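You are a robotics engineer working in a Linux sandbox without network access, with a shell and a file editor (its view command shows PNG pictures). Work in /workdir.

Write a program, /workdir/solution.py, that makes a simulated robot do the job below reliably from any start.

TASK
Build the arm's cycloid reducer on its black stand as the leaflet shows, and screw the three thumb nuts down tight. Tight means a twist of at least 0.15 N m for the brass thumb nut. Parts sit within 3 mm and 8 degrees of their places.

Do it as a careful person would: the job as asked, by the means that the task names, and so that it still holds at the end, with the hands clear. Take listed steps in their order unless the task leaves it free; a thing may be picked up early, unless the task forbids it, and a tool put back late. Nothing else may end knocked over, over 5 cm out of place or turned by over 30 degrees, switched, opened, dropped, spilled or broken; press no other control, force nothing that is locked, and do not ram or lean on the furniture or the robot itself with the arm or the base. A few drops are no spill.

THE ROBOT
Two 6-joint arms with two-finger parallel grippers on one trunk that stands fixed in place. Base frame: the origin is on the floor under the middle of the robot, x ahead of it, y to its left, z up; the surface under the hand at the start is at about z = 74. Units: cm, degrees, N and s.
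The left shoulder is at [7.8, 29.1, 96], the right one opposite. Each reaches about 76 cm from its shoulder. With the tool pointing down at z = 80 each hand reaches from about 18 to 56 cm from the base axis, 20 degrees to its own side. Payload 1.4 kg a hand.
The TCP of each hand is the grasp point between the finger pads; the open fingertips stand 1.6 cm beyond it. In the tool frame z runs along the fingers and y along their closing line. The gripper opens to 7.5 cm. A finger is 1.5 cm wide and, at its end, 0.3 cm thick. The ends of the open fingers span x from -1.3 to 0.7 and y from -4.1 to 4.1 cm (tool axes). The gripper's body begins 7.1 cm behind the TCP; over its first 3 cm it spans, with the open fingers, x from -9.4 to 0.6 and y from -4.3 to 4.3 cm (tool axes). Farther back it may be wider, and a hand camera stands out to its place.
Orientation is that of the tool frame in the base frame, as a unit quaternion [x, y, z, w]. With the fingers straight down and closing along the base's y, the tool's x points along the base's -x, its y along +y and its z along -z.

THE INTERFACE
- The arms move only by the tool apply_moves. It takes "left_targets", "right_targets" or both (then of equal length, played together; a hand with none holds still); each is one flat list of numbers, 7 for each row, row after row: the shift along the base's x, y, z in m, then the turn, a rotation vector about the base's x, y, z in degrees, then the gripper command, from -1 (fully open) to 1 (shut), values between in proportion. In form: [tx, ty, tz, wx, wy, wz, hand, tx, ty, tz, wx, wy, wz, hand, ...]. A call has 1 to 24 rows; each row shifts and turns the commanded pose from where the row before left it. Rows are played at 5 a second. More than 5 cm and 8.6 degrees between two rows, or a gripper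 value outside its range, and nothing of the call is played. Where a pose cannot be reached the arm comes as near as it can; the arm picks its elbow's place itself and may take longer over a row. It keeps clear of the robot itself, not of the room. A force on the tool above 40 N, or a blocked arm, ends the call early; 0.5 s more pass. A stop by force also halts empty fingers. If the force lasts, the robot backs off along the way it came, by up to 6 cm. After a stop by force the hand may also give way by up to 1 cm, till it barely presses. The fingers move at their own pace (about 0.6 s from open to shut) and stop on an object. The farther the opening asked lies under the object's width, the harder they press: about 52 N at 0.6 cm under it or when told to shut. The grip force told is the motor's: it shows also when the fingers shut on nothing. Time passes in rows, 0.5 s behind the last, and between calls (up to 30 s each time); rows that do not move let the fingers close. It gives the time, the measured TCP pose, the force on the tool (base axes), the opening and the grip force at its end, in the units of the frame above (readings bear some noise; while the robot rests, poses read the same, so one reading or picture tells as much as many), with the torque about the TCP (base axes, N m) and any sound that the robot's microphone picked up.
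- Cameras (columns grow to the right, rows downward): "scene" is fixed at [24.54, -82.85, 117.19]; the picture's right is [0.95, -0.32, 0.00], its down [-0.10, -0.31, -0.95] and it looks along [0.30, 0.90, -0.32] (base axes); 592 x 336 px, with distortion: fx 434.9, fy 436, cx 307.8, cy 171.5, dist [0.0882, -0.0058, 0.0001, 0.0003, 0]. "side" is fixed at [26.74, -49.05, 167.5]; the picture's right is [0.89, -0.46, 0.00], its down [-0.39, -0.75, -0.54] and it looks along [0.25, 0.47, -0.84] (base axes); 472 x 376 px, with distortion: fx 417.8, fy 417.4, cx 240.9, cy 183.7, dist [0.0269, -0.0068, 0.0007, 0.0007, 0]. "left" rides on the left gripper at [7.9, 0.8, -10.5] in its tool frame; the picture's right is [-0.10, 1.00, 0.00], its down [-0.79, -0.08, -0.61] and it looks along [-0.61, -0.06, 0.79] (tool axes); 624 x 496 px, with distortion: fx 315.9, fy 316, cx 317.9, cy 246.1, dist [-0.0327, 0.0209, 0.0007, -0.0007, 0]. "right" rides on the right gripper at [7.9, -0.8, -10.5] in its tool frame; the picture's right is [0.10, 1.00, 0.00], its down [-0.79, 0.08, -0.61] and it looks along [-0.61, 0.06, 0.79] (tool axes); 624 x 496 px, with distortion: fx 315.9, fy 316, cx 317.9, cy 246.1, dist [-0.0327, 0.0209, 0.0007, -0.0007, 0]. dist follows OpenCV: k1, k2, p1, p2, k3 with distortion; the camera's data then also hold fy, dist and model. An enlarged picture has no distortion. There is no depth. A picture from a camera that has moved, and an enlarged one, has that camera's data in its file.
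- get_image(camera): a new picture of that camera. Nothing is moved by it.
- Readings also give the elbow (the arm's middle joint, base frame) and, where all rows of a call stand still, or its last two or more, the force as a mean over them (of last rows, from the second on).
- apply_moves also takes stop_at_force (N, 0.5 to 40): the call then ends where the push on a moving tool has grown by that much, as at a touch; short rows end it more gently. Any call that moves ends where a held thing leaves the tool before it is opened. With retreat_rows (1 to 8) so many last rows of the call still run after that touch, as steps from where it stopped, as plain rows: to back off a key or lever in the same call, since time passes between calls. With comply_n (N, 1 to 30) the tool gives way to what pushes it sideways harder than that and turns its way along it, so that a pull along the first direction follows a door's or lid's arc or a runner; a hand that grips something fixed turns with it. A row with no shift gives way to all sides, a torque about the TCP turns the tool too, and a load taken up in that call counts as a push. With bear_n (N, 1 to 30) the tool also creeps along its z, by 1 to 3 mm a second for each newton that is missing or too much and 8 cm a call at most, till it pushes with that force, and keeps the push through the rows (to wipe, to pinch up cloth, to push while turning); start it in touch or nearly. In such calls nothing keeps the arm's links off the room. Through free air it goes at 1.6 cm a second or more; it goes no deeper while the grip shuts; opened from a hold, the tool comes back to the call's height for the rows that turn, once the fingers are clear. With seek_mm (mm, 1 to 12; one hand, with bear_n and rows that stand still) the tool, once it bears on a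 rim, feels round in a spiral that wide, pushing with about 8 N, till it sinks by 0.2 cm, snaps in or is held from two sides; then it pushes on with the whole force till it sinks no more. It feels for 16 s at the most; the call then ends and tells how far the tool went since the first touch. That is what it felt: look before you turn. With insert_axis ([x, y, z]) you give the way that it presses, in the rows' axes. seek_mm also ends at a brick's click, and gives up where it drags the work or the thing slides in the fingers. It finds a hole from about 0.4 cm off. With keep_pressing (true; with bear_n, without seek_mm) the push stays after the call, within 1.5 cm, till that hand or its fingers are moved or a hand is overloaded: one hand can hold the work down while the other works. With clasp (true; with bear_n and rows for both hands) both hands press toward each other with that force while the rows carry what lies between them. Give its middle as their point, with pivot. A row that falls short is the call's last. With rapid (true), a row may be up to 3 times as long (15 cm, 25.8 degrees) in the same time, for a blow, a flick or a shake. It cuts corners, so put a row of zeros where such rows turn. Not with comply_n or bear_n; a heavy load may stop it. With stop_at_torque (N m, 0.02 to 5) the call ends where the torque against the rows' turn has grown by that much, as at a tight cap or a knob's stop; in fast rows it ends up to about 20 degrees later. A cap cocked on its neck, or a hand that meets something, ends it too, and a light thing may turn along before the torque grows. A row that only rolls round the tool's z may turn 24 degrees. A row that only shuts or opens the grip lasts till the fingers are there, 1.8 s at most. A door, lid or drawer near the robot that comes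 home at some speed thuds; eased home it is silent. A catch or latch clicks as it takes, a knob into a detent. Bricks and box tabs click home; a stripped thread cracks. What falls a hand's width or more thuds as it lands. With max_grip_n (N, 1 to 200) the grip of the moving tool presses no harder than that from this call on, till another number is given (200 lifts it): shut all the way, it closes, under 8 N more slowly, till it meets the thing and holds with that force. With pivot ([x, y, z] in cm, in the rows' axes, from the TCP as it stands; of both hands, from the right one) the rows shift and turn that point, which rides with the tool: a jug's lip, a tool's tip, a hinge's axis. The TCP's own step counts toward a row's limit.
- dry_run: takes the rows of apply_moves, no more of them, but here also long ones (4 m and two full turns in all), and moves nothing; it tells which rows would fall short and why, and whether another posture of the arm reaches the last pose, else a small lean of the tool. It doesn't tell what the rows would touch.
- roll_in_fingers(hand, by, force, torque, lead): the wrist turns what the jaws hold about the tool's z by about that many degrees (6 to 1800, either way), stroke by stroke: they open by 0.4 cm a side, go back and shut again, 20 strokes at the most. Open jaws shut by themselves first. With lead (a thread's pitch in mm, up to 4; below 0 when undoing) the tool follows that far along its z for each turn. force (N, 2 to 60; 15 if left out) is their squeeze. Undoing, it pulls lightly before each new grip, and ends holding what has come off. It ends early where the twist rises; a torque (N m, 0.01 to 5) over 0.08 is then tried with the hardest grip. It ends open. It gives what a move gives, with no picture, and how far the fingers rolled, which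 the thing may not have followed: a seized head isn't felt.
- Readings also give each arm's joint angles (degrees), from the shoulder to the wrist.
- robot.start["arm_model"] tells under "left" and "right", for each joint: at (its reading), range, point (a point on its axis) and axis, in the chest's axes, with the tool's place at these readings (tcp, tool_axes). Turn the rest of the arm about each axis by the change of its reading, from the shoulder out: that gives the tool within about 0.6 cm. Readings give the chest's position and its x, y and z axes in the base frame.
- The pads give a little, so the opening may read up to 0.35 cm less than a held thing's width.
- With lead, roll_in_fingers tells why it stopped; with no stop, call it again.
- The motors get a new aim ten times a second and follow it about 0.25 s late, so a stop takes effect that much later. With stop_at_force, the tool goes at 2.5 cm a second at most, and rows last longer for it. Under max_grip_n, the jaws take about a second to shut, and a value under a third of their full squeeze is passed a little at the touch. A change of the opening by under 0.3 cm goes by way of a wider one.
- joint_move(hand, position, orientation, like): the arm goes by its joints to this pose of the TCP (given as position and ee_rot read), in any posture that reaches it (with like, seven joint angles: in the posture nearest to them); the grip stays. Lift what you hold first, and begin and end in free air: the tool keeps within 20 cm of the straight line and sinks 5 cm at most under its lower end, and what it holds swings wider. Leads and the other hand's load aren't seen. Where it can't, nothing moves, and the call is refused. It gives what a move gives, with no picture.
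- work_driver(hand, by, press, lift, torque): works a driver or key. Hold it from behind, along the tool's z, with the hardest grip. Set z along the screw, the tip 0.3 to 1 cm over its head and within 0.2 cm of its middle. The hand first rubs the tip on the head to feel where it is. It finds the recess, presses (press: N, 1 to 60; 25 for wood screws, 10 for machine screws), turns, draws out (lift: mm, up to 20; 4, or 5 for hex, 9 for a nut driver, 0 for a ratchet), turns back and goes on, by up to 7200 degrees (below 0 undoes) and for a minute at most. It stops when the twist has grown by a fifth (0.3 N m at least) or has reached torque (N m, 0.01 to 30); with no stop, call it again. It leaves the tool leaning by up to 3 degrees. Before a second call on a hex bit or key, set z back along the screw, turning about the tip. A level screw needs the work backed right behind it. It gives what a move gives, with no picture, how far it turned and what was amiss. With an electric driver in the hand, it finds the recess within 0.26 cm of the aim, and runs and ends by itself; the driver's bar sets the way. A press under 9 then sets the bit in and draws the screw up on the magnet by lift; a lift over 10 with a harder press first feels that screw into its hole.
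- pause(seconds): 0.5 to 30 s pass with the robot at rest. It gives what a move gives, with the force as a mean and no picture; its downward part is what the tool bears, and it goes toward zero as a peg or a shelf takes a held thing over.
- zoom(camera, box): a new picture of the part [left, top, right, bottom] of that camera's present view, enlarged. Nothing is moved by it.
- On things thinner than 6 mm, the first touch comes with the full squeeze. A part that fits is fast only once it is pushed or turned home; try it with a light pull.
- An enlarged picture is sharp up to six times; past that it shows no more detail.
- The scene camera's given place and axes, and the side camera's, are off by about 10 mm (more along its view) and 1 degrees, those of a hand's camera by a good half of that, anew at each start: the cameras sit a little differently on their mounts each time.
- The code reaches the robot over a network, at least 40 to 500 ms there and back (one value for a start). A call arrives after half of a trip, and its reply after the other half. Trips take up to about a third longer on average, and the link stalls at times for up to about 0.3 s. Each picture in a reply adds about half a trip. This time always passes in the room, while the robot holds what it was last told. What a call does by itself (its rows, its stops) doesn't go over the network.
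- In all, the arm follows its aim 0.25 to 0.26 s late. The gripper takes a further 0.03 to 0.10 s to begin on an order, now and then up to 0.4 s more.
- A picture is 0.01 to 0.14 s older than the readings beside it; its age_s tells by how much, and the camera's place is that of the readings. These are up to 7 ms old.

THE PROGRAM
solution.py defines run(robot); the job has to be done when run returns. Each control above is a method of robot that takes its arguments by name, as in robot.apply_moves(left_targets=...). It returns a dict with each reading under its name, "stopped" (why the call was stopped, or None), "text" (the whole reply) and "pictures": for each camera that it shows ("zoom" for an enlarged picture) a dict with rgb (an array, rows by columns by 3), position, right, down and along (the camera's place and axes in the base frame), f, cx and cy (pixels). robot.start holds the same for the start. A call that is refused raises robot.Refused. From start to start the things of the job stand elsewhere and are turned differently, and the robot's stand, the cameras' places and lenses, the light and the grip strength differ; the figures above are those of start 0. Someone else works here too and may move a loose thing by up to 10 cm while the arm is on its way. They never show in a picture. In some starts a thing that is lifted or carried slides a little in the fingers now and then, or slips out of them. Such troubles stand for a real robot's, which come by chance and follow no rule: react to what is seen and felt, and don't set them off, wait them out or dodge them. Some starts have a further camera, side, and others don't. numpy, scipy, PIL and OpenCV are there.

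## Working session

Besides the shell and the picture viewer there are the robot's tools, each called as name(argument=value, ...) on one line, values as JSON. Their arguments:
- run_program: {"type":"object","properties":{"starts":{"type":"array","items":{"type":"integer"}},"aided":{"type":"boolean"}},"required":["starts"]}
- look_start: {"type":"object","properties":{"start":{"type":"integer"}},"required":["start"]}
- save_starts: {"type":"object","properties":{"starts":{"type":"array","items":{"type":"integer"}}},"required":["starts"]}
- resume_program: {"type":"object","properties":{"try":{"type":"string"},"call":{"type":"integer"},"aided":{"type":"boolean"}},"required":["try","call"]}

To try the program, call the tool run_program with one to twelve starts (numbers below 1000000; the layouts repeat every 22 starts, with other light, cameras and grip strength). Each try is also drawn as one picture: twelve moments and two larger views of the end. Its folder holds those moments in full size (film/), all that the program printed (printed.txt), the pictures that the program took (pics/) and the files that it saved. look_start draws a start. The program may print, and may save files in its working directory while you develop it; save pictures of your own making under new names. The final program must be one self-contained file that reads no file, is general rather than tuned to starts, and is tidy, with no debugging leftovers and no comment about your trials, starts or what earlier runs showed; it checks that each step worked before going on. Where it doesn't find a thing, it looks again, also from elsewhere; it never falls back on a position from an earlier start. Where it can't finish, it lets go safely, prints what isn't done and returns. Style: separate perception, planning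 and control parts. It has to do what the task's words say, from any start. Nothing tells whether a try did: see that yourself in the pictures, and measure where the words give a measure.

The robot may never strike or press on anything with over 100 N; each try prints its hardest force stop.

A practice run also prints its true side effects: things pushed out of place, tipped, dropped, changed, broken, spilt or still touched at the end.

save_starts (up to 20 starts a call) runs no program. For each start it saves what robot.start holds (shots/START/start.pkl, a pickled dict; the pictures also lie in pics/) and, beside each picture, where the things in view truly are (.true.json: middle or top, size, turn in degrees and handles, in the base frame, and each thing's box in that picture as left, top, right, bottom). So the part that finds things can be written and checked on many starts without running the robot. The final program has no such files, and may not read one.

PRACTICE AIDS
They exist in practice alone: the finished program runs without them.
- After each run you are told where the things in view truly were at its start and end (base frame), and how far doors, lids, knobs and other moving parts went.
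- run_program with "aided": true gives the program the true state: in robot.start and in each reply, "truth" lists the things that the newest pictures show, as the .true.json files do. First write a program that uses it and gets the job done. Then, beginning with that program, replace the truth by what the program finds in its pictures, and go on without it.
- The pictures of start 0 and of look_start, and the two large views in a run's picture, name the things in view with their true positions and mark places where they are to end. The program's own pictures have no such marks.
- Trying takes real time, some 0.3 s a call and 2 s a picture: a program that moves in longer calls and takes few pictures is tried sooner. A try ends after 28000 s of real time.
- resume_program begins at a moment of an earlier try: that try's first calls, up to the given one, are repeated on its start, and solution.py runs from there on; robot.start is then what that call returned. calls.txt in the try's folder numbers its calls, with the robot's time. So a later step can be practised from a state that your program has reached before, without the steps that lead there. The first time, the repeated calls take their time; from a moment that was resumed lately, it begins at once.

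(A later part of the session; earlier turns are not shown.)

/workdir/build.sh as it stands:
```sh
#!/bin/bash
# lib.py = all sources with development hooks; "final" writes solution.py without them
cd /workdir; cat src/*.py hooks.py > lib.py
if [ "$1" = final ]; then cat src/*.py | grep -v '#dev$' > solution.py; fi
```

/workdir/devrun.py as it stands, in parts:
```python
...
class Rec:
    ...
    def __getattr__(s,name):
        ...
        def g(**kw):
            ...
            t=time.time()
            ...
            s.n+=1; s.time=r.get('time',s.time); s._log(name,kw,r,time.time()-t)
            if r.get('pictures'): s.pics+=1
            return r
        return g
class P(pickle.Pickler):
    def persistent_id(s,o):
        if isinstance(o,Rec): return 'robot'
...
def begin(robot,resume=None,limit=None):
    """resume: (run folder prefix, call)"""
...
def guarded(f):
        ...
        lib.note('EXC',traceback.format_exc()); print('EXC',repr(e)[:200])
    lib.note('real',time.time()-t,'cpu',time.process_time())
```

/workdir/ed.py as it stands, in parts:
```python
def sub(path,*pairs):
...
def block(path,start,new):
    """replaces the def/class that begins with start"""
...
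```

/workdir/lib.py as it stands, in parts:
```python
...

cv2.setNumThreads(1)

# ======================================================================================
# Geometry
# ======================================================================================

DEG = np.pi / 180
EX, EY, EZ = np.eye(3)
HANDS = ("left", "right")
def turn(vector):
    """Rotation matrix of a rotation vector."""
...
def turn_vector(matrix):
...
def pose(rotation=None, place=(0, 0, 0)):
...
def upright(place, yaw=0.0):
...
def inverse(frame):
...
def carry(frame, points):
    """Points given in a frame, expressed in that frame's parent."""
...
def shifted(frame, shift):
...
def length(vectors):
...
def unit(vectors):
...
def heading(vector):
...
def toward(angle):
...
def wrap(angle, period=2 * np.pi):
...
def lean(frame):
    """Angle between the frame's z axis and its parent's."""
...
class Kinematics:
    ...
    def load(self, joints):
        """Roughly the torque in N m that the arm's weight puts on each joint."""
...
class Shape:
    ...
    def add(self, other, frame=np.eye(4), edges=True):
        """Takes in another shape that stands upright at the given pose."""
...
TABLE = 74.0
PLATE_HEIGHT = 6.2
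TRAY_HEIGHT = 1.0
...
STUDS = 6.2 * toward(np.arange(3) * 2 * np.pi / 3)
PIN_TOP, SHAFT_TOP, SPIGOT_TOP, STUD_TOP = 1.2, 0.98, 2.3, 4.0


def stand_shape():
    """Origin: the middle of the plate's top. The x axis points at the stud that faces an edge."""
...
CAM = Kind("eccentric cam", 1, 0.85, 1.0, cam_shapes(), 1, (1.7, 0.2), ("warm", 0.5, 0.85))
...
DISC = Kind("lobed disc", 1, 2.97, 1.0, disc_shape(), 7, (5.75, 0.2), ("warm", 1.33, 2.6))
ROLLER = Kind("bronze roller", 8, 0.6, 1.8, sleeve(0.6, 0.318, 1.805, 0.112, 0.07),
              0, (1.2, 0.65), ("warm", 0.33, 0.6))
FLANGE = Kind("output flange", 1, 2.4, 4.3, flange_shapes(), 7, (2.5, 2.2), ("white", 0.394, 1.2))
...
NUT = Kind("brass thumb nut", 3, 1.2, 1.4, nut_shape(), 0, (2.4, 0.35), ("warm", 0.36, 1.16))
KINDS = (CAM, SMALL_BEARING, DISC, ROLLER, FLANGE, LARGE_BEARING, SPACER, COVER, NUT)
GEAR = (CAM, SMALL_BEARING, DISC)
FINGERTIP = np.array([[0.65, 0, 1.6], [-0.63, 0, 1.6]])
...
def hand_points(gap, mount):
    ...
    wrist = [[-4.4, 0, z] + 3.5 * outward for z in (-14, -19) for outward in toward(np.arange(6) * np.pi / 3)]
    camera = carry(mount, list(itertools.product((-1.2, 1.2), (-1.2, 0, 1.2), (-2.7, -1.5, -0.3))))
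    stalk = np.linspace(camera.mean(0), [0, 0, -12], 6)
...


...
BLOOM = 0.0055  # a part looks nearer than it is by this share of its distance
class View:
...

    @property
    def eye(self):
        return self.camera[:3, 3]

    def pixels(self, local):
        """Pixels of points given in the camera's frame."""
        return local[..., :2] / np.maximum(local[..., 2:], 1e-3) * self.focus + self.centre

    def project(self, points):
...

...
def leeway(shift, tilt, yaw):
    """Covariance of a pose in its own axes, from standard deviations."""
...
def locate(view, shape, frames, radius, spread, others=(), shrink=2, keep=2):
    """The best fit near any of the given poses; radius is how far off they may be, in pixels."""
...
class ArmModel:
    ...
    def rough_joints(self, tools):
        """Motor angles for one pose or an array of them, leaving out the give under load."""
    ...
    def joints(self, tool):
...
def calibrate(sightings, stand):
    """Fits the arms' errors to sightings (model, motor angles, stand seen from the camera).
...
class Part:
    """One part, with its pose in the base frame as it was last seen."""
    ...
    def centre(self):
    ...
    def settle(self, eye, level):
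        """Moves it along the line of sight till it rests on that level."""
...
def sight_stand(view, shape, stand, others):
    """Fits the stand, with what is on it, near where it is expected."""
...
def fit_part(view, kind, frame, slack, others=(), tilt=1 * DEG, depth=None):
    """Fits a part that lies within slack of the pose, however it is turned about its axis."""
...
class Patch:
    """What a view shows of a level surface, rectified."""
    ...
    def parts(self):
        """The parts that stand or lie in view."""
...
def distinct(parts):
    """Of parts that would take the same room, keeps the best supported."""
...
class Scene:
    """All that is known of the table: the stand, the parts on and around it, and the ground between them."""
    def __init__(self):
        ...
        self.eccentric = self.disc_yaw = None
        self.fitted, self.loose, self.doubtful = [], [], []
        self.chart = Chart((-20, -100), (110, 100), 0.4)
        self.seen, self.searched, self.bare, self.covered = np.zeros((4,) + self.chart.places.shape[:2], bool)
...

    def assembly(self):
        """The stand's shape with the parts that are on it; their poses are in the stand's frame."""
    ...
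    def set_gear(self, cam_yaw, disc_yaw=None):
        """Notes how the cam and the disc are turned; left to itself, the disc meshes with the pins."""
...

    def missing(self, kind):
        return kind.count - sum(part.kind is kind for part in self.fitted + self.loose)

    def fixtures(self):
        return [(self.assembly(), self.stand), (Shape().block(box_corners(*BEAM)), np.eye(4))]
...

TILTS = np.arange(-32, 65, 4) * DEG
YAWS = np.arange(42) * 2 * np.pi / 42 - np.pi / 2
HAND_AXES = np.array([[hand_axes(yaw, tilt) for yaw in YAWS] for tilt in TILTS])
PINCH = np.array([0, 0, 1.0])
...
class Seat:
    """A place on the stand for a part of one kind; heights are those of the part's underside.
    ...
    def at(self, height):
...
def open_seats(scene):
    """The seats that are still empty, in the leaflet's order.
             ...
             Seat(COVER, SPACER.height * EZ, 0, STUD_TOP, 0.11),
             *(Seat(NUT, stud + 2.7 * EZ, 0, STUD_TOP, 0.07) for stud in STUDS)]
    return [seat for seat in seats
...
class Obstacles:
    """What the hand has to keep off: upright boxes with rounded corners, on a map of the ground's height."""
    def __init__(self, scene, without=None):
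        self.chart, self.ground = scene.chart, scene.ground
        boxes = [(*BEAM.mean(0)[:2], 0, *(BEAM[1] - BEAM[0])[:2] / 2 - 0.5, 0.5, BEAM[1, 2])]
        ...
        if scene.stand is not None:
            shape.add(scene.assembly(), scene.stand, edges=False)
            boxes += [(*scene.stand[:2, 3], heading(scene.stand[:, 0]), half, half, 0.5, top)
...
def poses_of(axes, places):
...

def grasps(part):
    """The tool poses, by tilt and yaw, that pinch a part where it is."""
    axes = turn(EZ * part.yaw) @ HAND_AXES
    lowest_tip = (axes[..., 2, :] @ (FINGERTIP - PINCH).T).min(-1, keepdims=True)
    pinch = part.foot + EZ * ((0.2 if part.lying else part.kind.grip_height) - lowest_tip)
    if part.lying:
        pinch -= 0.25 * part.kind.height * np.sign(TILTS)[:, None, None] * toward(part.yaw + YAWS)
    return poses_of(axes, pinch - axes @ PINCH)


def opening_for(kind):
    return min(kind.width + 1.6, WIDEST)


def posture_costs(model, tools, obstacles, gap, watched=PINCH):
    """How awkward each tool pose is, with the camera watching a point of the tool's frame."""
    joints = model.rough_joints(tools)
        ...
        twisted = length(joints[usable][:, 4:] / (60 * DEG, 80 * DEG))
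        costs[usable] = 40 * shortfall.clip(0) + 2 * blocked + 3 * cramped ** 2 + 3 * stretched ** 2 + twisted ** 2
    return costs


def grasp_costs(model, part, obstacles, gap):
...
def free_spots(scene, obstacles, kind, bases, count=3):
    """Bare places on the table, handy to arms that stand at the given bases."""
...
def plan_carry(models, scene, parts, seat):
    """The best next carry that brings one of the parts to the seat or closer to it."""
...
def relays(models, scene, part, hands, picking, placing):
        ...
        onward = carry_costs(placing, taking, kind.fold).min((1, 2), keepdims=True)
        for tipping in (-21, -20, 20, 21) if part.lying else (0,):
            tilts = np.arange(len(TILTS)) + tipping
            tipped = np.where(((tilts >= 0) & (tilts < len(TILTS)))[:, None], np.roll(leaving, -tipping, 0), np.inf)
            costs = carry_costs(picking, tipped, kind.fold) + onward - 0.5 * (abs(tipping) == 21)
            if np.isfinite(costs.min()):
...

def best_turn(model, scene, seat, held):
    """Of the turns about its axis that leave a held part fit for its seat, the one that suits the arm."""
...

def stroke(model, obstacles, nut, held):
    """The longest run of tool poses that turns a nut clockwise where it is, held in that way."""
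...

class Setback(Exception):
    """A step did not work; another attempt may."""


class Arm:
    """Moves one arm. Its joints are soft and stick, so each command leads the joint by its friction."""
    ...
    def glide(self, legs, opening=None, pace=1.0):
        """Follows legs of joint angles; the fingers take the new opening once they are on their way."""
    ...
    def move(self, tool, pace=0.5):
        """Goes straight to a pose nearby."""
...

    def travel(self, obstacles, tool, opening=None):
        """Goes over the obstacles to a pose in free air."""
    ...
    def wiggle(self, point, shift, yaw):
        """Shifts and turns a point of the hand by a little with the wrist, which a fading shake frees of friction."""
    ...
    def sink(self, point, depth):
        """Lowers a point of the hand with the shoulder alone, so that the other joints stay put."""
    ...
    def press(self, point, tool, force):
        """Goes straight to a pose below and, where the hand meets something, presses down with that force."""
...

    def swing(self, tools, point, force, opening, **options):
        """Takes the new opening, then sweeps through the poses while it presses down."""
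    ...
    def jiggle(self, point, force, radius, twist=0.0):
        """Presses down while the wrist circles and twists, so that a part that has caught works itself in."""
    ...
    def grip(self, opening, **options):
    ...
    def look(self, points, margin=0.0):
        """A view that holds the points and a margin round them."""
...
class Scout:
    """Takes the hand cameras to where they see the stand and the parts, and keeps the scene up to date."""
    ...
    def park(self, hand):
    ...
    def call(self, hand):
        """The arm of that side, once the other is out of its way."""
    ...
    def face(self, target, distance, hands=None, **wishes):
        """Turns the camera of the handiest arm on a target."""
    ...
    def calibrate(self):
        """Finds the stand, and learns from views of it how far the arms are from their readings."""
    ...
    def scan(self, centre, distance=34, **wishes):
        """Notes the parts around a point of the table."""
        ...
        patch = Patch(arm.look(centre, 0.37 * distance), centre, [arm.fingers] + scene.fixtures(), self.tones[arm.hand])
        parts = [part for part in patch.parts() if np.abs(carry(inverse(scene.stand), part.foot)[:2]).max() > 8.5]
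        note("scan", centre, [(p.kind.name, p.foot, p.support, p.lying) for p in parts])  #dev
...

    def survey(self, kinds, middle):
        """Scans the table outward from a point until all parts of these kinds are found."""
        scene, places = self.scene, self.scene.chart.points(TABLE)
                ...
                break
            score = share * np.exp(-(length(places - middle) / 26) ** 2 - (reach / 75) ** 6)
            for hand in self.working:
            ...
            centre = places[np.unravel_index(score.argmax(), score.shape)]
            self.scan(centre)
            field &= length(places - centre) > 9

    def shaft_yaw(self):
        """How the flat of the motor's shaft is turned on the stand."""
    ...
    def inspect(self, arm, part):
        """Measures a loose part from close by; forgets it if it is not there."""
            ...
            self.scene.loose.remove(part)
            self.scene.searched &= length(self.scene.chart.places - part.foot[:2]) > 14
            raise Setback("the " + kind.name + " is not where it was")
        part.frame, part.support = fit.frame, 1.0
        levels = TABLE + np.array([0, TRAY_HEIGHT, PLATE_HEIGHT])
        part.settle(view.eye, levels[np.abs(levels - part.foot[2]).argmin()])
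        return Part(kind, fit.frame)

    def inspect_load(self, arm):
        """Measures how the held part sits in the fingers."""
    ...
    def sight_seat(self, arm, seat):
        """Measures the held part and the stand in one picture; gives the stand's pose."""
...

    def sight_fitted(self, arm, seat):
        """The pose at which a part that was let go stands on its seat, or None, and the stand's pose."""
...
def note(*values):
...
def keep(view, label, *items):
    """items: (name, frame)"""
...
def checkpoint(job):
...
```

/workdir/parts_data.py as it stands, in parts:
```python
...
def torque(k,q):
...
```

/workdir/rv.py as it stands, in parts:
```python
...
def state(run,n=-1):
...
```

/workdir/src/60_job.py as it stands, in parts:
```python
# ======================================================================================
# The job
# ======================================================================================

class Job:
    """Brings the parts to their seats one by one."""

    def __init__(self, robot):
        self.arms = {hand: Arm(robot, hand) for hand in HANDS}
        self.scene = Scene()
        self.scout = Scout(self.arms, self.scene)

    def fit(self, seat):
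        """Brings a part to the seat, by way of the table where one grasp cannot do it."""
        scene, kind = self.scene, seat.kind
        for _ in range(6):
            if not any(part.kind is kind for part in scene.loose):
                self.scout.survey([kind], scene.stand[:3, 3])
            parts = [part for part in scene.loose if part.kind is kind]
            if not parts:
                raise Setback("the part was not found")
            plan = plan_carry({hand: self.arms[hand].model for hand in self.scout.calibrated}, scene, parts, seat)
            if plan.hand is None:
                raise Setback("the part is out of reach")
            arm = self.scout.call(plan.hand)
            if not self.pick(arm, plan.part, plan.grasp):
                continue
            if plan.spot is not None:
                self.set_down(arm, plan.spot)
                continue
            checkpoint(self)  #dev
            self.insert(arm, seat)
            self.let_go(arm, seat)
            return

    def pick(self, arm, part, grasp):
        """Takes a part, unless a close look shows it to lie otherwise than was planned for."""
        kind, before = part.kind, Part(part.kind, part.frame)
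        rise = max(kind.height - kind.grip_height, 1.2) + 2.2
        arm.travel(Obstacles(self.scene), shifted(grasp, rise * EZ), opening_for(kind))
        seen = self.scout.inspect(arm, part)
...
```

```bash
cd /workdir && python - <<'E'
from ed import *
sub('25',"itertools.product((-1.2, 1.2), (-1.2, 0, 1.2), (-2.7, -1.5, -0.3))","itertools.product((-1.2, 1.2), (-0.3, 1.2), (-2.7, -1.5, -0.3))",
 "PIN_TOP, SHAFT_TOP, SPIGOT_TOP, STUD_TOP = 1.2, 0.98, 2.3, 4.0\n","PIN_TOP, SHAFT_TOP, SPIGOT_TOP, STUD_TOP = 1.2, 0.98, 2.3, 4.0\nTHREAD_START, THREAD_END, PITCH = 3.3, 2.7, 0.1  # heights of a nut's underside, and its way per turn\n")
block('36','def assembly','''
    def assembly(self, without=None):
        """The stand's shape with the parts that are on it; their poses are in the stand's frame."""
        shape = stand_shape()
        for part in self.fitted:
            if part is not without:
                shape.add(part.kind.shape, part.frame)
        return shape
''')
sub('36','''    def fixtures(self):''','''    def forget(self, place, radius):
        """Has the table round a place searched anew."""
        self.searched &= length(self.chart.places - place[:2]) > radius

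    def over_stand(self, part):
        return np.abs(carry(inverse(self.stand), part.foot)[:2]).max() < 8.2

    def fixtures(self):''',
"self.fitted, self.loose, self.doubtful = [], [], []","self.fitted, self.loose, self.doubtful = [], [], []\n        self.shunned = []  # orientations of the hand in which the present step has failed")
sub('40',"TILTS = np.arange(-32, 65, 4) * DEG","TILTS = np.arange(-32, 69, 2) * DEG",
"Seat(NUT, stud + 2.7 * EZ, 0, STUD_TOP, 0.07)","Seat(NUT, stud + THREAD_START * EZ, 0, STUD_TOP, 0.09)",
"shape.add(scene.assembly(), scene.stand, edges=False)","shape.add(scene.assembly(without), scene.stand, edges=False)",
"self.chart, self.ground = scene.chart, scene.ground","self.chart, self.ground, self.shunned = scene.chart, scene.ground, scene.shunned",
"for tipping in (-21, -20, 20, 21) if part.lying else (0,):","for tipping in (-43, -40, 40, 43) if part.lying else (0,):",
"0.5 * (abs(tipping) == 21)","0.5 * (abs(tipping) > 40)",
"""3 * stretched ** 2 + twisted ** 2
""","""3 * stretched ** 2 + twisted ** 2
    for axes in obstacles.shunned:
        costs += 1.5 * np.exp(-((tools[..., :3, :3] - axes) ** 2).sum((-1, -2)) / (25 * DEG) ** 2)
""")
block('40','def grasps','''
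def grasps(part):
    """The tool poses, by tilt and yaw, that pinch a part where it is.

    A hand that lies flat to reach far takes the part higher up and nearer, to keep its camera off the table.
    """
    kind, axes = part.kind, turn(EZ * part.yaw) @ HAND_AXES
    flat = ((TILTS - 48 * DEG) / (10 * DEG)).clip(0, 1)
    heights = kind.grip_height + flat * min(kind.height - kind.grip_height - 0.7, 1)
    setbacks = flat * min(0.1 * kind.width, 0.4)
    if part.lying:
        heights, setbacks = np.full(len(TILTS), 0.2), 0.25 * kind.height * np.sign(TILTS)
    lowest_tip = (axes[..., 2, :] @ (FINGERTIP - PINCH).T).min(-1, keepdims=True)
    pinch = part.foot + EZ * (heights[:, None, None] - lowest_tip) - setbacks[:, None, None] * toward(part.yaw + YAWS)
    return poses_of(axes, pinch - axes @ PINCH)
''')
block('40','def stroke','''
def plan_stroke(models, scene, nut):
    """The hand and the run of tool poses, about the origin, that best turn a nut clockwise on its stud."""
    seated, options = Part(NUT, scene.stand @ upright(np.r_[nut.foot[:2], THREAD_END])), []
    for hand, model in models.items():
        costs = grasp_costs(model, seated, Obstacles(scene, nut), opening_for(NUT))
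        gains = np.where(costs < 6, 4.5 - costs, -1000)
        totals = np.cumsum([np.roll(gains, step, 1) for step in range(24)], 0)
        steps, tilt, first = np.unravel_index(totals.argmax(), totals.shape)
        options.append((totals.max(), hand, upright(-seated.foot) @ grasps(seated)[tilt, first - np.arange(steps + 1)]))
        note("stroke", hand, totals.max(), steps, TILTS[tilt] / DEG)  #dev
    return max(options, key=lambda option: option[0])[1:]
''')
block('50','def swing','')
sub('50','''    def travel(self, obstacles''','''    def reach(self, tool):
        """Goes straight to a pose nearby, and again while it is off; tells whether it got there."""
        for _ in range(3):
            miss = tool[:3, 3] - self.tool[:3, 3]
            if abs(miss[2] + 0.05) > 0.12 or length(miss) > 0.25:
                self.move(shifted(tool, 0.1 * EZ * (miss[2] < -1)))
        return length(tool[:3, 3] - self.tool[:3, 3]) < 0.5

    def sweep(self, tools):
        self.glide([np.array([self.model.joints(tool) for tool in tools])], pace=1.25)

    def travel(self, obstacles''',
'''    @property
    def fingers(self):''','''    @property
    def holding(self):
        return self.gap > self.opening + 0.25

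    @property
    def fingers(self):''')
sub('55',"if np.abs(carry(inverse(scene.stand), part.foot)[:2]).max() > 8.5]","if not scene.over_stand(part)]",
"self.scene.searched &= length(self.scene.chart.places - part.foot[:2]) > 14","self.scene.forget(part.foot, 14)",
"""        levels = TABLE + np.array([0, TRAY_HEIGHT, PLATE_HEIGHT])
        part.settle(view.eye, levels[np.abs(levels - part.foot[2]).argmin()])
""","""        if not self.scene.over_stand(part):
            part.settle(view.eye, TABLE + TRAY_HEIGHT * (part.foot[2] > TABLE + TRAY_HEIGHT / 2))
""",
'''    def shaft_yaw(self):''','''    def scan_stand(self, kind):
        """Looks for a part that has fallen on the stand."""
        scene = self.scene
        for swing in np.array([-45, 45]) * DEG:
            arm = self.face(scene.stand[:3, 3], 27, swing=swing)
            view = arm.look(scene.stand[:3, 3], 10)
            stand = sight_stand(view, scene.assembly(), scene.stand, [arm.fingers]).frame
            for level in (0, DISC.height, THREAD_END):
                patch = Patch(view, carry(stand, level * EZ), [arm.fingers], self.tones[arm.hand], reach=12)
                strays = [part for part in patch.parts() if part.kind is kind and scene.over_stand(part) and all(
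                    length(view.project(part.centre) - view.project(carry(stand, other.centre))) > view.focus / 27
                    for other in scene.fitted if other.kind.colour == kind.colour)]
                note("strays", level, [(p.foot, p.support, p.lying) for p in strays])  #dev
                keep(view, "strays", *[(p.kind.name, p.frame) for p in strays])  #dev
                scene.loose = distinct(scene.loose + strays)

    def find(self, kind):
        """The loose parts of a kind; where it knows of none, it looks for them again, also from elsewhere."""
        scene = self.scene
        for wishes in ({}, {"tilt": 20 * DEG, "swing": 45 * DEG}, {"tilt": 20 * DEG, "swing": -45 * DEG}):
            if not scene.spare(kind):
                self.survey([kind], **wishes)
            if not scene.spare(kind):
                self.scan_stand(kind)
            if scene.spare(kind):
                return scene.spare(kind)
            scene.forget(scene.stand[:3, 3], np.inf)
        raise Setback("the " + kind.name + " was not found")

    def shaft_yaw(self):''',
'def survey(self, kinds, middle):','def survey(self, kinds, **wishes):',
'"""Scans the table outward from a point until','"""Scans the table outward from the stand until',
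"length(places - middle) / 26","length(places - scene.stand[:3, 3]) / 26","self.scan(centre)","self.scan(centre, **wishes)")
sub('36','''    def missing(self, kind):''','''    def spare(self, kind):
        return [part for part in self.loose if part.kind is kind]

    def missing(self, kind):''')
block('55','def sight_fitted','''
    def sight_fitted(self, arm, part, low, high):
        """Finds a part that was let go at its place, between two heights; gives its height and the stand's pose."""
        scene, kind, assembly = self.scene, part.kind, self.scene.assembly(part)
        view = arm.look(carry(scene.stand, [part.foot + EZ * kind.height, part.foot, EZ]), np.clip(kind.radius + 1, 3, 6))
        stand = sight_stand(view, assembly, scene.stand, [arm.fingers, (kind.shape, scene.stand @ part.frame)]).frame
        others = [arm.fingers, (assembly, stand)]
        guesses = [stand @ shifted(part.frame, EZ * (height - part.foot[2])) for height in np.arange(low, high, 0.15)]
        fit = locate(view, kind.core, guesses, 10, leeway(0.15, DEG, 5 * DEG * (kind is DISC)), others, keep=3)
        eye, foot = carry(inverse(stand), [view.eye, fit.frame[:3, 3]])
        sight = foot - eye
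        foot += sight * (BLOOM if kind in GEAR else (part.foot - foot)[:2] @ sight[:2] / (sight[:2] @ sight[:2]))
        note("fitted", kind.name, fit.support, fit.count, foot - part.foot, foot - eye - sight, (inverse(stand) @ fit.frame)[:2, 2] / DEG)  #dev
        keep(view, "fitted", ("stand", stand), (kind.name, fit.frame))  #dev
        if fit.support < 0.35 or length((foot - part.foot)[:2]) > 0.4:
            raise Setback("the " + kind.name + " is not seen at its place")
        if kind in GEAR or kind is ROLLER:
            self.measure_gear(view, kind if kind in GEAR else DISC, stand, others)
        return foot[2], stand

    def measure_gear(self, view, kind, stand, others):
        """Notes how the gear is turned, from its outermost part."""
        fit = fit_part(view, kind, stand @ upright(self.scene.eccentric, self.scene.disc_yaw), 0.3, others, 0, 0)
        found = inverse(stand) @ shifted(fit.frame, BLOOM * (fit.frame[:3, 3] - view.eye))
        note("gear", fit.support, found[:3, 3], heading(found[:, 3]) / DEG, heading(found[:, 0]) / DEG, wrap(heading(found[:, 0]) - np.pi + heading(found[:, 3]) / 7, 2 * np.pi / 7) / DEG)  #dev
        if fit.support > 0.4 and abs(found[2, 3]) < 0.15:
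            self.scene.set_gear(heading(found[:, 0 if kind is CAM else 3]), heading(found[:, 0]) if kind is DISC else None)
''')
open('src/60_job.py','w').write('''# ======================================================================================
# The job
# ======================================================================================

SQUEEZE = 0.8  # how far under a part's width the fingers are told to close
TIGHT = 0.3  # N m as read; twice what is asked, since the joints' friction is in the reading


class Job:
    """Brings the parts to their seats one by one, and tightens the nuts."""

    def __init__(self, robot):
        self.arms = {hand: Arm(robot, hand) for hand in HANDS}
        self.scene = Scene()
        self.scout = Scout(self.arms, self.scene)
        self.tight = []

    @property
    def models(self):
        return {hand: self.arms[hand].model for hand in self.scout.calibrated}

    def work(self):
        if self.scene.eccentric is None:  #dev
            self.persist(self.prepare)
        checkpoint(self)  #dev
        while open_seats(self.scene):
            self.persist(self.fit_next)
            checkpoint(self)  #dev
        for nut in self.scene.fitted[-NUT.count:]:
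            if nut in self.tight: continue  #dev
            self.persist(self.tighten, nut)
            checkpoint(self)  #dev

    def undone(self):
        counts = [(kind, kind.count - sum(part.kind is kind for part in self.scene.fitted)) for kind in KINDS]
        return ([f"{count} x {kind.name} not fitted" for kind, count in counts if count]
                + [f"{NUT.count - len(self.tight)} x {NUT.name} not tightened"])

    def persist(self, step, *arguments, attempts=8):
        """Tries a step till it works, each time with empty hands and in another way."""
        self.scene.shunned.clear()
        for attempt in range(attempts):
            try:
                if attempt:
                    self.free_hands()
                return step(*arguments)
            except Setback as setback:
                print("Setback:", setback)
                note("SETBACK", setback)  #dev
                checkpoint(self)  #dev
                self.scene.shunned += [self.arms[hand].tool[:3, :3] for hand in self.scout.working]
        raise Setback("it does not work after several attempts")

    def free_hands(self):
        """Sets down what a hand still holds, and notes where it lost what it held."""
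        for arm in [self.arms[hand] for hand in self.scout.working]:
            arm.grip(arm.opening)
            if arm.load and arm.holding:
                self.set_down(arm, resting_spot(arm.model, self.scene, arm.tool, arm.load))
            elif arm.load:
                self.scene.forget(arm.tool[:3, 3], 25)
                arm.load = None
            elif arm.holding:
                arm.grip(arm.gap + 1)

    def prepare(self):
        self.scout.calibrate()
        if self.scene.stand is None:
            raise Setback("the stand was not found")
        self.scout.survey(KINDS)
        self.scene.set_gear(self.scout.shaft_yaw())

    def withdraw(self):
        self.free_hands()
        for hand in list(self.scout.working):
            self.scout.park(hand)

    def fit_next(self):
        """Brings a part to the next seat, by way of the table where one grasp cannot do it."""
        seat = open_seats(self.scene)[0]
        for _ in range(6):
            plan = plan_carry(self.models, self.scene, self.scout.find(seat.kind), seat)
            if plan.hand is None:
                break
            arm = self.scout.call(plan.hand)
            if not self.pick(arm, plan.part, plan.grasp):
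                continue
            if plan.spot is None:
                self.insert(arm, seat)
                return self.let_go(arm, seat)
            self.set_down(arm, plan.spot)
        raise Setback("the " + seat.kind.name + " cannot be brought to its place")

    def pick(self, arm, part, grasp):
        """Takes a part, unless a close look shows it to lie otherwise than was planned for."""
        kind, before = part.kind, Part(part.kind, part.frame)
        rise = max(kind.height - kind.grip_height, 1.2) + 2.2
        arm.travel(Obstacles(self.scene), shifted(grasp, rise * EZ), opening_for(kind))
        seen = self.scout.inspect(arm, part)
        turned = wrap(part.yaw - before.yaw, 2 * np.pi / (2 if part.lying else kind.fold or 1))
        note("pick", kind.name, arm.hand, "moved", part.foot - before.foot, turned / DEG, "joints", arm.model.joints(grasp) / DEG)  #dev
        if length(part.foot - before.foot) > 1.5 or (kind is not FLANGE and abs(turned) > 12 * DEG):
            return False
        planned, grasp = grasp, upright(seen.foot, turned * (kind is not FLANGE)) @ shifted(grasp, -before.foot)
        if not np.abs(arm.model.joints(grasp) - arm.model.joints(planned))[2] < 8 * DEG and before.frame is not seen.frame:
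            pass
        self.take(arm, seen, grasp)
        self.scene.loose.remove(part)
        arm.move(shifted(arm.tool, 2.5 * EZ))
        self.scout.inspect_load(arm)
        return True

    def take(self, arm, part, grasp):
        kind = part.kind
        if not arm.reach(grasp):
            raise Setback("the fingers do not get down to the " + kind.name)
        held = inverse(arm.tool) @ part.frame
        arm.grip(kind.width - SQUEEZE)
        note("gripped", arm.gap, held[:3, 3])  #dev
        if abs(arm.gap - kind.width) > 0.5:
            raise Setback("the fingers missed the " + kind.name)
        arm.load = Part(kind, shifted(held, -EY * Part(kind, held).centre[1]))

    def set_down(self, arm, spot):
        """Leaves the held part on the table; spot holds the place and the tool's axes."""
        kind = arm.load.kind
        tool = shifted(spot, spot[:3, 3] - Part(kind, spot @ arm.load.frame).foot)
        arm.travel(Obstacles(self.scene), shifted(tool, 2.2 * EZ))
        arm.move(shifted(tool, 0.5 * EZ))
        arm.press(spot[:3, 3], shifted(tool, -0.2 * EZ), 0.5)
        part = Part(kind, arm.held)
        note("set down", part.foot, lean(part.frame) / DEG)  #dev
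        if not part.lying:
            part.frame = upright(np.r_[part.foot[:2], TABLE], part.yaw)
        arm.load = None
        self.scene.loose.append(part)
        arm.grip(opening_for(kind))
        arm.move(shifted(arm.tool, 3.5 * EZ))

    def insert(self, arm, seat):
        """Slips the held part over what it has to go on, and lowers it till the fingers can let go."""
        def holding_at(height):
            return self.scene.stand @ seat.at(height) @ inverse(arm.load.frame)

        turned = best_turn(arm.model, self.scene, seat, arm.load.frame)
        if turned is None:
            raise Setback("the seat is out of reach with this grasp")
        arm.load.frame = arm.load.frame @ inverse(turned)
        arm.travel(Obstacles(self.scene), holding_at(seat.entry + 1.6))
        for _ in range(4):
            stand = self.enter(arm, seat)
            if stand is not None and self.lower(arm, seat, stand):
                return
            arm.move(holding_at(seat.entry + 0.7))
        raise Setback("the " + seat.kind.name + " does not go on")

    def enter(self, arm, seat):
        """Gets the held part's underside past the entry; gives the stand's pose as last seen, or None."""
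        gap = self.line_up(arm, seat)
        arm.sink(arm.held[:3, 3], gap + 0.55)
        for jiggled in (False, True):
            if jiggled:
                arm.jiggle(arm.held[:3, 3], 1.5, 0.13, 0.1 / seat.kind.radius * bool(seat.kind.fold))
            stand = self.scout.sight_seat(arm, seat)
            note("sunk", seat.entry - (inverse(stand) @ arm.held)[2, 3], "F", arm.force)  #dev
            if (inverse(stand) @ arm.held)[2, 3] < seat.entry - 0.25:
                return stand
        return None

    def line_up(self, arm, seat):
        """Brings the held part just above where it enters; gives the gap that is left."""
        for attempt in range(10):
            target, held = self.scout.sight_seat(arm, seat) @ seat.at(seat.entry), arm.held
            point, twist = held[:3, 3], turn_vector(target @ inverse(held))
            gap, landing = point[2] - target[2, 3], arm.landing(point)
            miss, ease = landing @ (target[:3, 3] - 0.08 * EZ - point), 1 + max(attempt - 2, 0) / 6
            note("line", seat.kind.name, "gap", gap, "miss", miss, "twist", twist / DEG)  #dev
            if gap < 0.05 and length(miss) > seat.slack:
                arm.move(shifted(arm.tool, (0.6 - gap) * EZ))
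            elif gap > 0.85 or length(miss) > 0.4 or length(twist[:2]) > 1.8 * DEG * ease:
                arm.move(shifted(target, 0.45 * np.r_[-landing[:, 2], 1]) @ inverse(arm.load.frame))
            elif max(length(miss), abs(twist[2]) * max(seat.kind.radius, 3)) > seat.slack * ease:
                arm.wiggle(point, miss, twist[2])
            else:
                return gap
        raise Setback("the " + seat.kind.name + " cannot be lined up")

    def lower(self, arm, seat, stand):
        """Takes a part that has entered the rest of the way down; tells whether it got there."""
        def above():
            return (inverse(stand) @ arm.held)[2, 3] - seat.release

        if above() > 0.1:
            arm.press(arm.held[:3, 3], stand @ seat.at(seat.release) @ inverse(arm.load.frame),
                      3 * (seat.release == seat.height))
        for force, twist in ((2, 0.06), (3, 0.12), (6, 0.18)):
            if above() > 0.18:
                arm.jiggle(arm.held[:3, 3], force, 0.13, twist / seat.kind.radius)
        note("lowered", above())  #dev
        return above() <= 0.18

    def let_go(self, arm, seat):
        """Opens the fingers and checks the part. One that stands proud is pressed home, or else taken out again."""
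        kind, part, held = seat.kind, Part(seat.kind, seat.frame), arm.load.frame
        top = kind.height - kind.grip_height
        arm.load = None
        self.scene.forget(arm.tool[:3, 3], 20)
        arm.grip(kind.width + 0.7)
        for force in (4, 10, None):
            arm.move(self.scene.stand @ seat.at(seat.release + top + 1.2) @ inverse(held))
            height, stand = self.scout.sight_fitted(arm, part, seat.height, seat.entry + 0.2)
            if height < seat.height + 0.17:
                return self.scene.seat(part)
            if force:
                arm.grip(sum(kind.face) - 0.3)
                arm.press(arm.tool[:3, 3], stand @ seat.at(seat.height + top) @ inverse(held), force)
                arm.jiggle(arm.tool[:3, 3], force, 0.08, 0.1 / kind.radius)
        arm.grip(kind.width + 0.7)
        self.take(arm, Part(kind, stand @ seat.at(height)), stand @ seat.at(max(height, seat.release)) @ inverse(held))
        raise Setback("the " + kind.name + " does not go home")

    def tighten(self, nut):
        """Turns a nut down its stud, stroke by stroke, till it is tight."""
        scene, twists = self.scene, [0]
        hand, grips = plan_stroke(self.models, scene, nut)
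        if len(grips) < 4:
            raise Setback("there is no room to turn the nut")
        arm = self.scout.call(hand)
        arm.travel(Obstacles(scene), shifted(grips[0], carry(scene.stand, nut.foot + 3 * EZ)), opening_for(NUT))
        for _ in range(10 * len(YAWS) // len(grips)):
            nut.frame[2, 3], stand = self.scout.sight_fitted(arm, nut, THREAD_END, THREAD_START + 0.2)
            turns = (nut.foot[2] - THREAD_END) / PITCH
            drops = np.linspace(0, 0.25 if nut.foot[2] > THREAD_START - 0.05 else 0.08, len(grips))
            tools = [shifted(grip, carry(stand, nut.foot - drop * EZ)) for grip, drop in zip(grips, drops)]
            if not arm.reach(tools[0]):
                raise Setback("the fingers do not get down to the nut")
            arm.grip(NUT.width - SQUEEZE)
            free = 0 if twists[-1] > TIGHT else int((turns - 0.4) * len(YAWS))
            done = 1
            while done < len(tools) and min(twists[-2:]) < TIGHT:
                arm.sweep(tools[done:max(free, done + 2)])
                done = min(max(free, done + 2), len(tools))
                twists.append(arm.torque[2])
                note("twist", turns, done, arm.torque, arm.force, arm.gap)  #dev
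                if not arm.holding:
                    raise Setback("the fingers slid off the nut")
            arm.grip(opening_for(NUT))
            if min(twists[-2:]) >= TIGHT:
                if turns > 2.5:
                    raise Setback("the nut binds before it is down")
                return self.tight.append(nut)
            arm.sweep(tools[done - 2::-1])
        raise Setback("the nut does not get tight")


def run(robot):
    job = Job(robot)
    try:
        job.work()
        print("The reducer is built and its nuts are tight.")
    except Setback:
        print("Not done:", "; ".join(job.undone()))
    try:
        job.persist(job.withdraw)
    except Setback:
        print("Not done: the hands are not clear of the work.")
''')
sub('60','''        planned, grasp = grasp, upright(seen.foot, turned * (kind is not FLANGE)) @ shifted(grasp, -before.foot)
        if not np.abs(arm.model.joints(grasp) - arm.model.joints(planned))[2] < 8 * DEG and before.frame is not seen.frame:
            pass
        self.take(arm, seen, grasp)
''','''        corrected = upright(seen.foot, turned * (kind is not FLANGE)) @ shifted(grasp, -before.foot)
        self.take(arm, seen, within_reach(arm.model, corrected))
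''')
sub('40','''def best_turn(model''','''def resting_spot(model, scene, tool, load):
    """Where and how the hand can set down what it holds without tilting it."""
    obstacles, options = Obstacles(scene), []
    for spot in free_spots(scene, obstacles, load.kind, [model.kinematics.base]):
        tools = np.array([upright(spot, yaw) for yaw in YAWS]) @ shifted(tool, -Part(load.kind, tool @ load.frame).foot)
        costs = posture_costs(model, tools, obstacles, opening_for(load.kind))
        options.append((costs.min(), pose(tools[costs.argmin(), :3, :3], spot)))
    if not options:
        raise Setback("there is no free place on the table")
    return min(options, key=lambda option: option[0])[1]


def within_reach(model, tool):
    """The pose, drawn in by a little where the elbow would have to be all but straight."""
    inward = unit((model.kinematics.base - tool[:3, 3]) * (1, 1, 0))
    for _ in range(16):
        if not model.rough_joints(tool)[2] > -63 * DEG:
            tool = shifted(tool, 0.05 * inward)
    return tool


def best_turn(model''')
sub('36','''    def spare(self, kind):''','''    def seat(self, part):
        self.fitted.append(part)
        self.set_gear(heading(self.eccentric), self.disc_yaw)

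    def spare(self, kind):''')
sub('50','''class Setback(Exception):
    """A step did not work; another attempt may."""


''','')
sub('00','''cv2.setNumThreads(1)
''','''cv2.setNumThreads(1)


class Setback(Exception):
    """A step did not work; another attempt may."""

''')
E
cat > solution.py <<'E'
import sys; sys.path.insert(0,'/workdir')
from devrun import *
def run(robot): whole(robot)
E
cat >> devrun.py <<'E'
def whole(robot,resume=None,limit=5000,before=None,until=None):
    job=begin(robot,resume,limit)
    def f():
        if before: before(job)
        if until:
            while not until(job): job.persist(job.fit_next); lib.checkpoint(job)
            return
        try: job.work(); print('DONE')
        except lib.Setback: print('NOT DONE',job.undone())
        job.persist(job.withdraw)
    guarded(f)
E
python - <<'E'
s=open('/workdir/devrun.py').read()
s=s.replace("'cpu',time.process_time())","'cpu',time.process_time(),'MB',__import__('resource').getrusage(0).ru_maxrss//1024)")
s=s.replace("            if r.get('pictures'): s.pics+=1\n","            if r.get('pictures'): s.pics+=1\n            for l in r.get('text','').split('\\n'):\n                if any(w in l for w in ('sound','heard','thud','crack','click')): lib.note('SOUND',l)\n")
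open('/workdir/devrun.py','w').write(s)
E
./build.sh; cat > t19.py <<'E'
from rv import *
import time,resource
job=state('014_start3',0); sc=job.scene; sc.shunned=[]; job.tight=[]
while open_seats(sc):
    seat=open_seats(sc)[0]; t=time.time(); p=plan_carry(job.models,sc,sc.spare(seat.kind),seat); sc.loose.remove(p.part); sc.seat(Part(seat.kind,seat.frame)); print('%.1f s'%(time.time()-t))
for n in sc.fitted[-3:]: plan_stroke(job.models,sc,n)
print(resource.getrusage(0).ru_maxrss//1024)
E
python t19.py | paste - - | cut -c1-170
```

```text
plan eccentric cam [[left 0.982 False] [None inf False] [right inf False]] [[left 0.002] [right 0.121]]	0.4 s
plan small red bearing [[left 0.003 False] [right 11.049 False] [None inf False]] [[left 0.001] [right 0.119]]	0.4 s
plan lobed disc [[left 0.574 False] [right 36.352 False] [None inf False]] [[left 0.498] [right 0.575]]	0.3 s
plan bronze roller [[left 0.003 False] [left 0.005 False] [left 0.005 False]] [[left 0.002] [right 0.448]]	2.1 s
plan bronze roller [[left 0.005 False] [left 0.005 False] [left 0.211 False]] [[left 0.002] [right 0.122]]	1.8 s
plan bronze roller [[left 0.011 False] [left 0.211 False] [right 0.964 False]] [[left 0.005] [right 0.754]]	1.5 s
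plan bronze roller [[right 0.074 False] [right 0.075 False] [right 0.075 False]] [[left 0.000] [right 0.044]]	0.8 s
plan bronze roller [[right 0.713 False] [right 0.713 False] [right 0.714 False]] [[left 0.032] [right 0.502]]	0.6 s
plan bronze roller [[right 0.043 False] [right 0.062 False] [right 2.835 False]] [[left 0.001] [right 0.028]]	0.6 s
plan bronze roller [[right 0.265 False] [right 2.819 False] [left 19.183 False]] [[left 0.030] [right 0.145]]	0.4 s
plan bronze roller [[right 2.818 False] [left 19.184 False] [None inf False]] [[left 0.007] [right 0.054]]	0.4 s
plan output flange [[left 0.610 False] [right 49.207 False] [None inf False]] [[left 0.001] [right 0.141]]	0.3 s
plan large black bearing [[left 2.008 False] [right 2.274 False] [None inf False]] [[left 2.008] [right 2.155]]	1.1 s
plan white spacer [[left 0.169 False] [left 1.288 False] [right 1.564 False]] [[left 0.087] [right 1.298]]	2.8 s
plan white spacer [[right 0.401 False] [left 1.286 False] [right 1.359 False]] [[left 0.001] [right 0.240]]	1.7 s
plan white spacer [[left 1.288 False] [right 1.359 False] [None inf False]] [[left 0.002] [right 0.001]]	1.7 s
plan cover [[left 2.753 False] [None inf False] [right inf False]] [[left 2.001] [right 2.151]]	0.2 s
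plan brass thumb nut [[right 1.913 False] [right 1.915 False] [left 3.728 False]] [[left 0.120] [right 1.586]]	1.2 s
plan brass thumb nut [[right 0.560 False] [left 3.727 False] [left 4.673 False]] [[left 0.001] [right 0.397]]	1.2 s
plan brass thumb nut [[left 4.058 True] [left 4.058 True] [left 4.058 True]] [[left 0.005] [right 0.004]]	6.2 s
stroke left 58.095 15 34.000	stroke right 39.826 11 44.000
stroke left 94.743 23 10.000	stroke right 49.741 14 42.000
stroke left 80.378 19 16.000	stroke right 76.989 18 18.000
135	
```

```bash
cd /workdir && python - <<'E'
from ed import *
sub('55','''            if not scene.spare(kind):
                self.survey([kind], **wishes)
            if not scene.spare(kind):
''','''            self.survey([kind], **wishes)
            if scene.missing(kind) > 0:
''')
E
./build.sh; python -m pyflakes lib.py 2>&1 | head; df -h /workdir | tail -1; du -sh runs; free -m
```

```text
python3.13: No module named pyflakes
/dev/vda        252G  2.7G   79G   4% /
1.2G	runs
               total        used        free      shared  buff/cache   available
Mem:            3984         334        3562          13         311        3650
Swap:              0           0           0
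```

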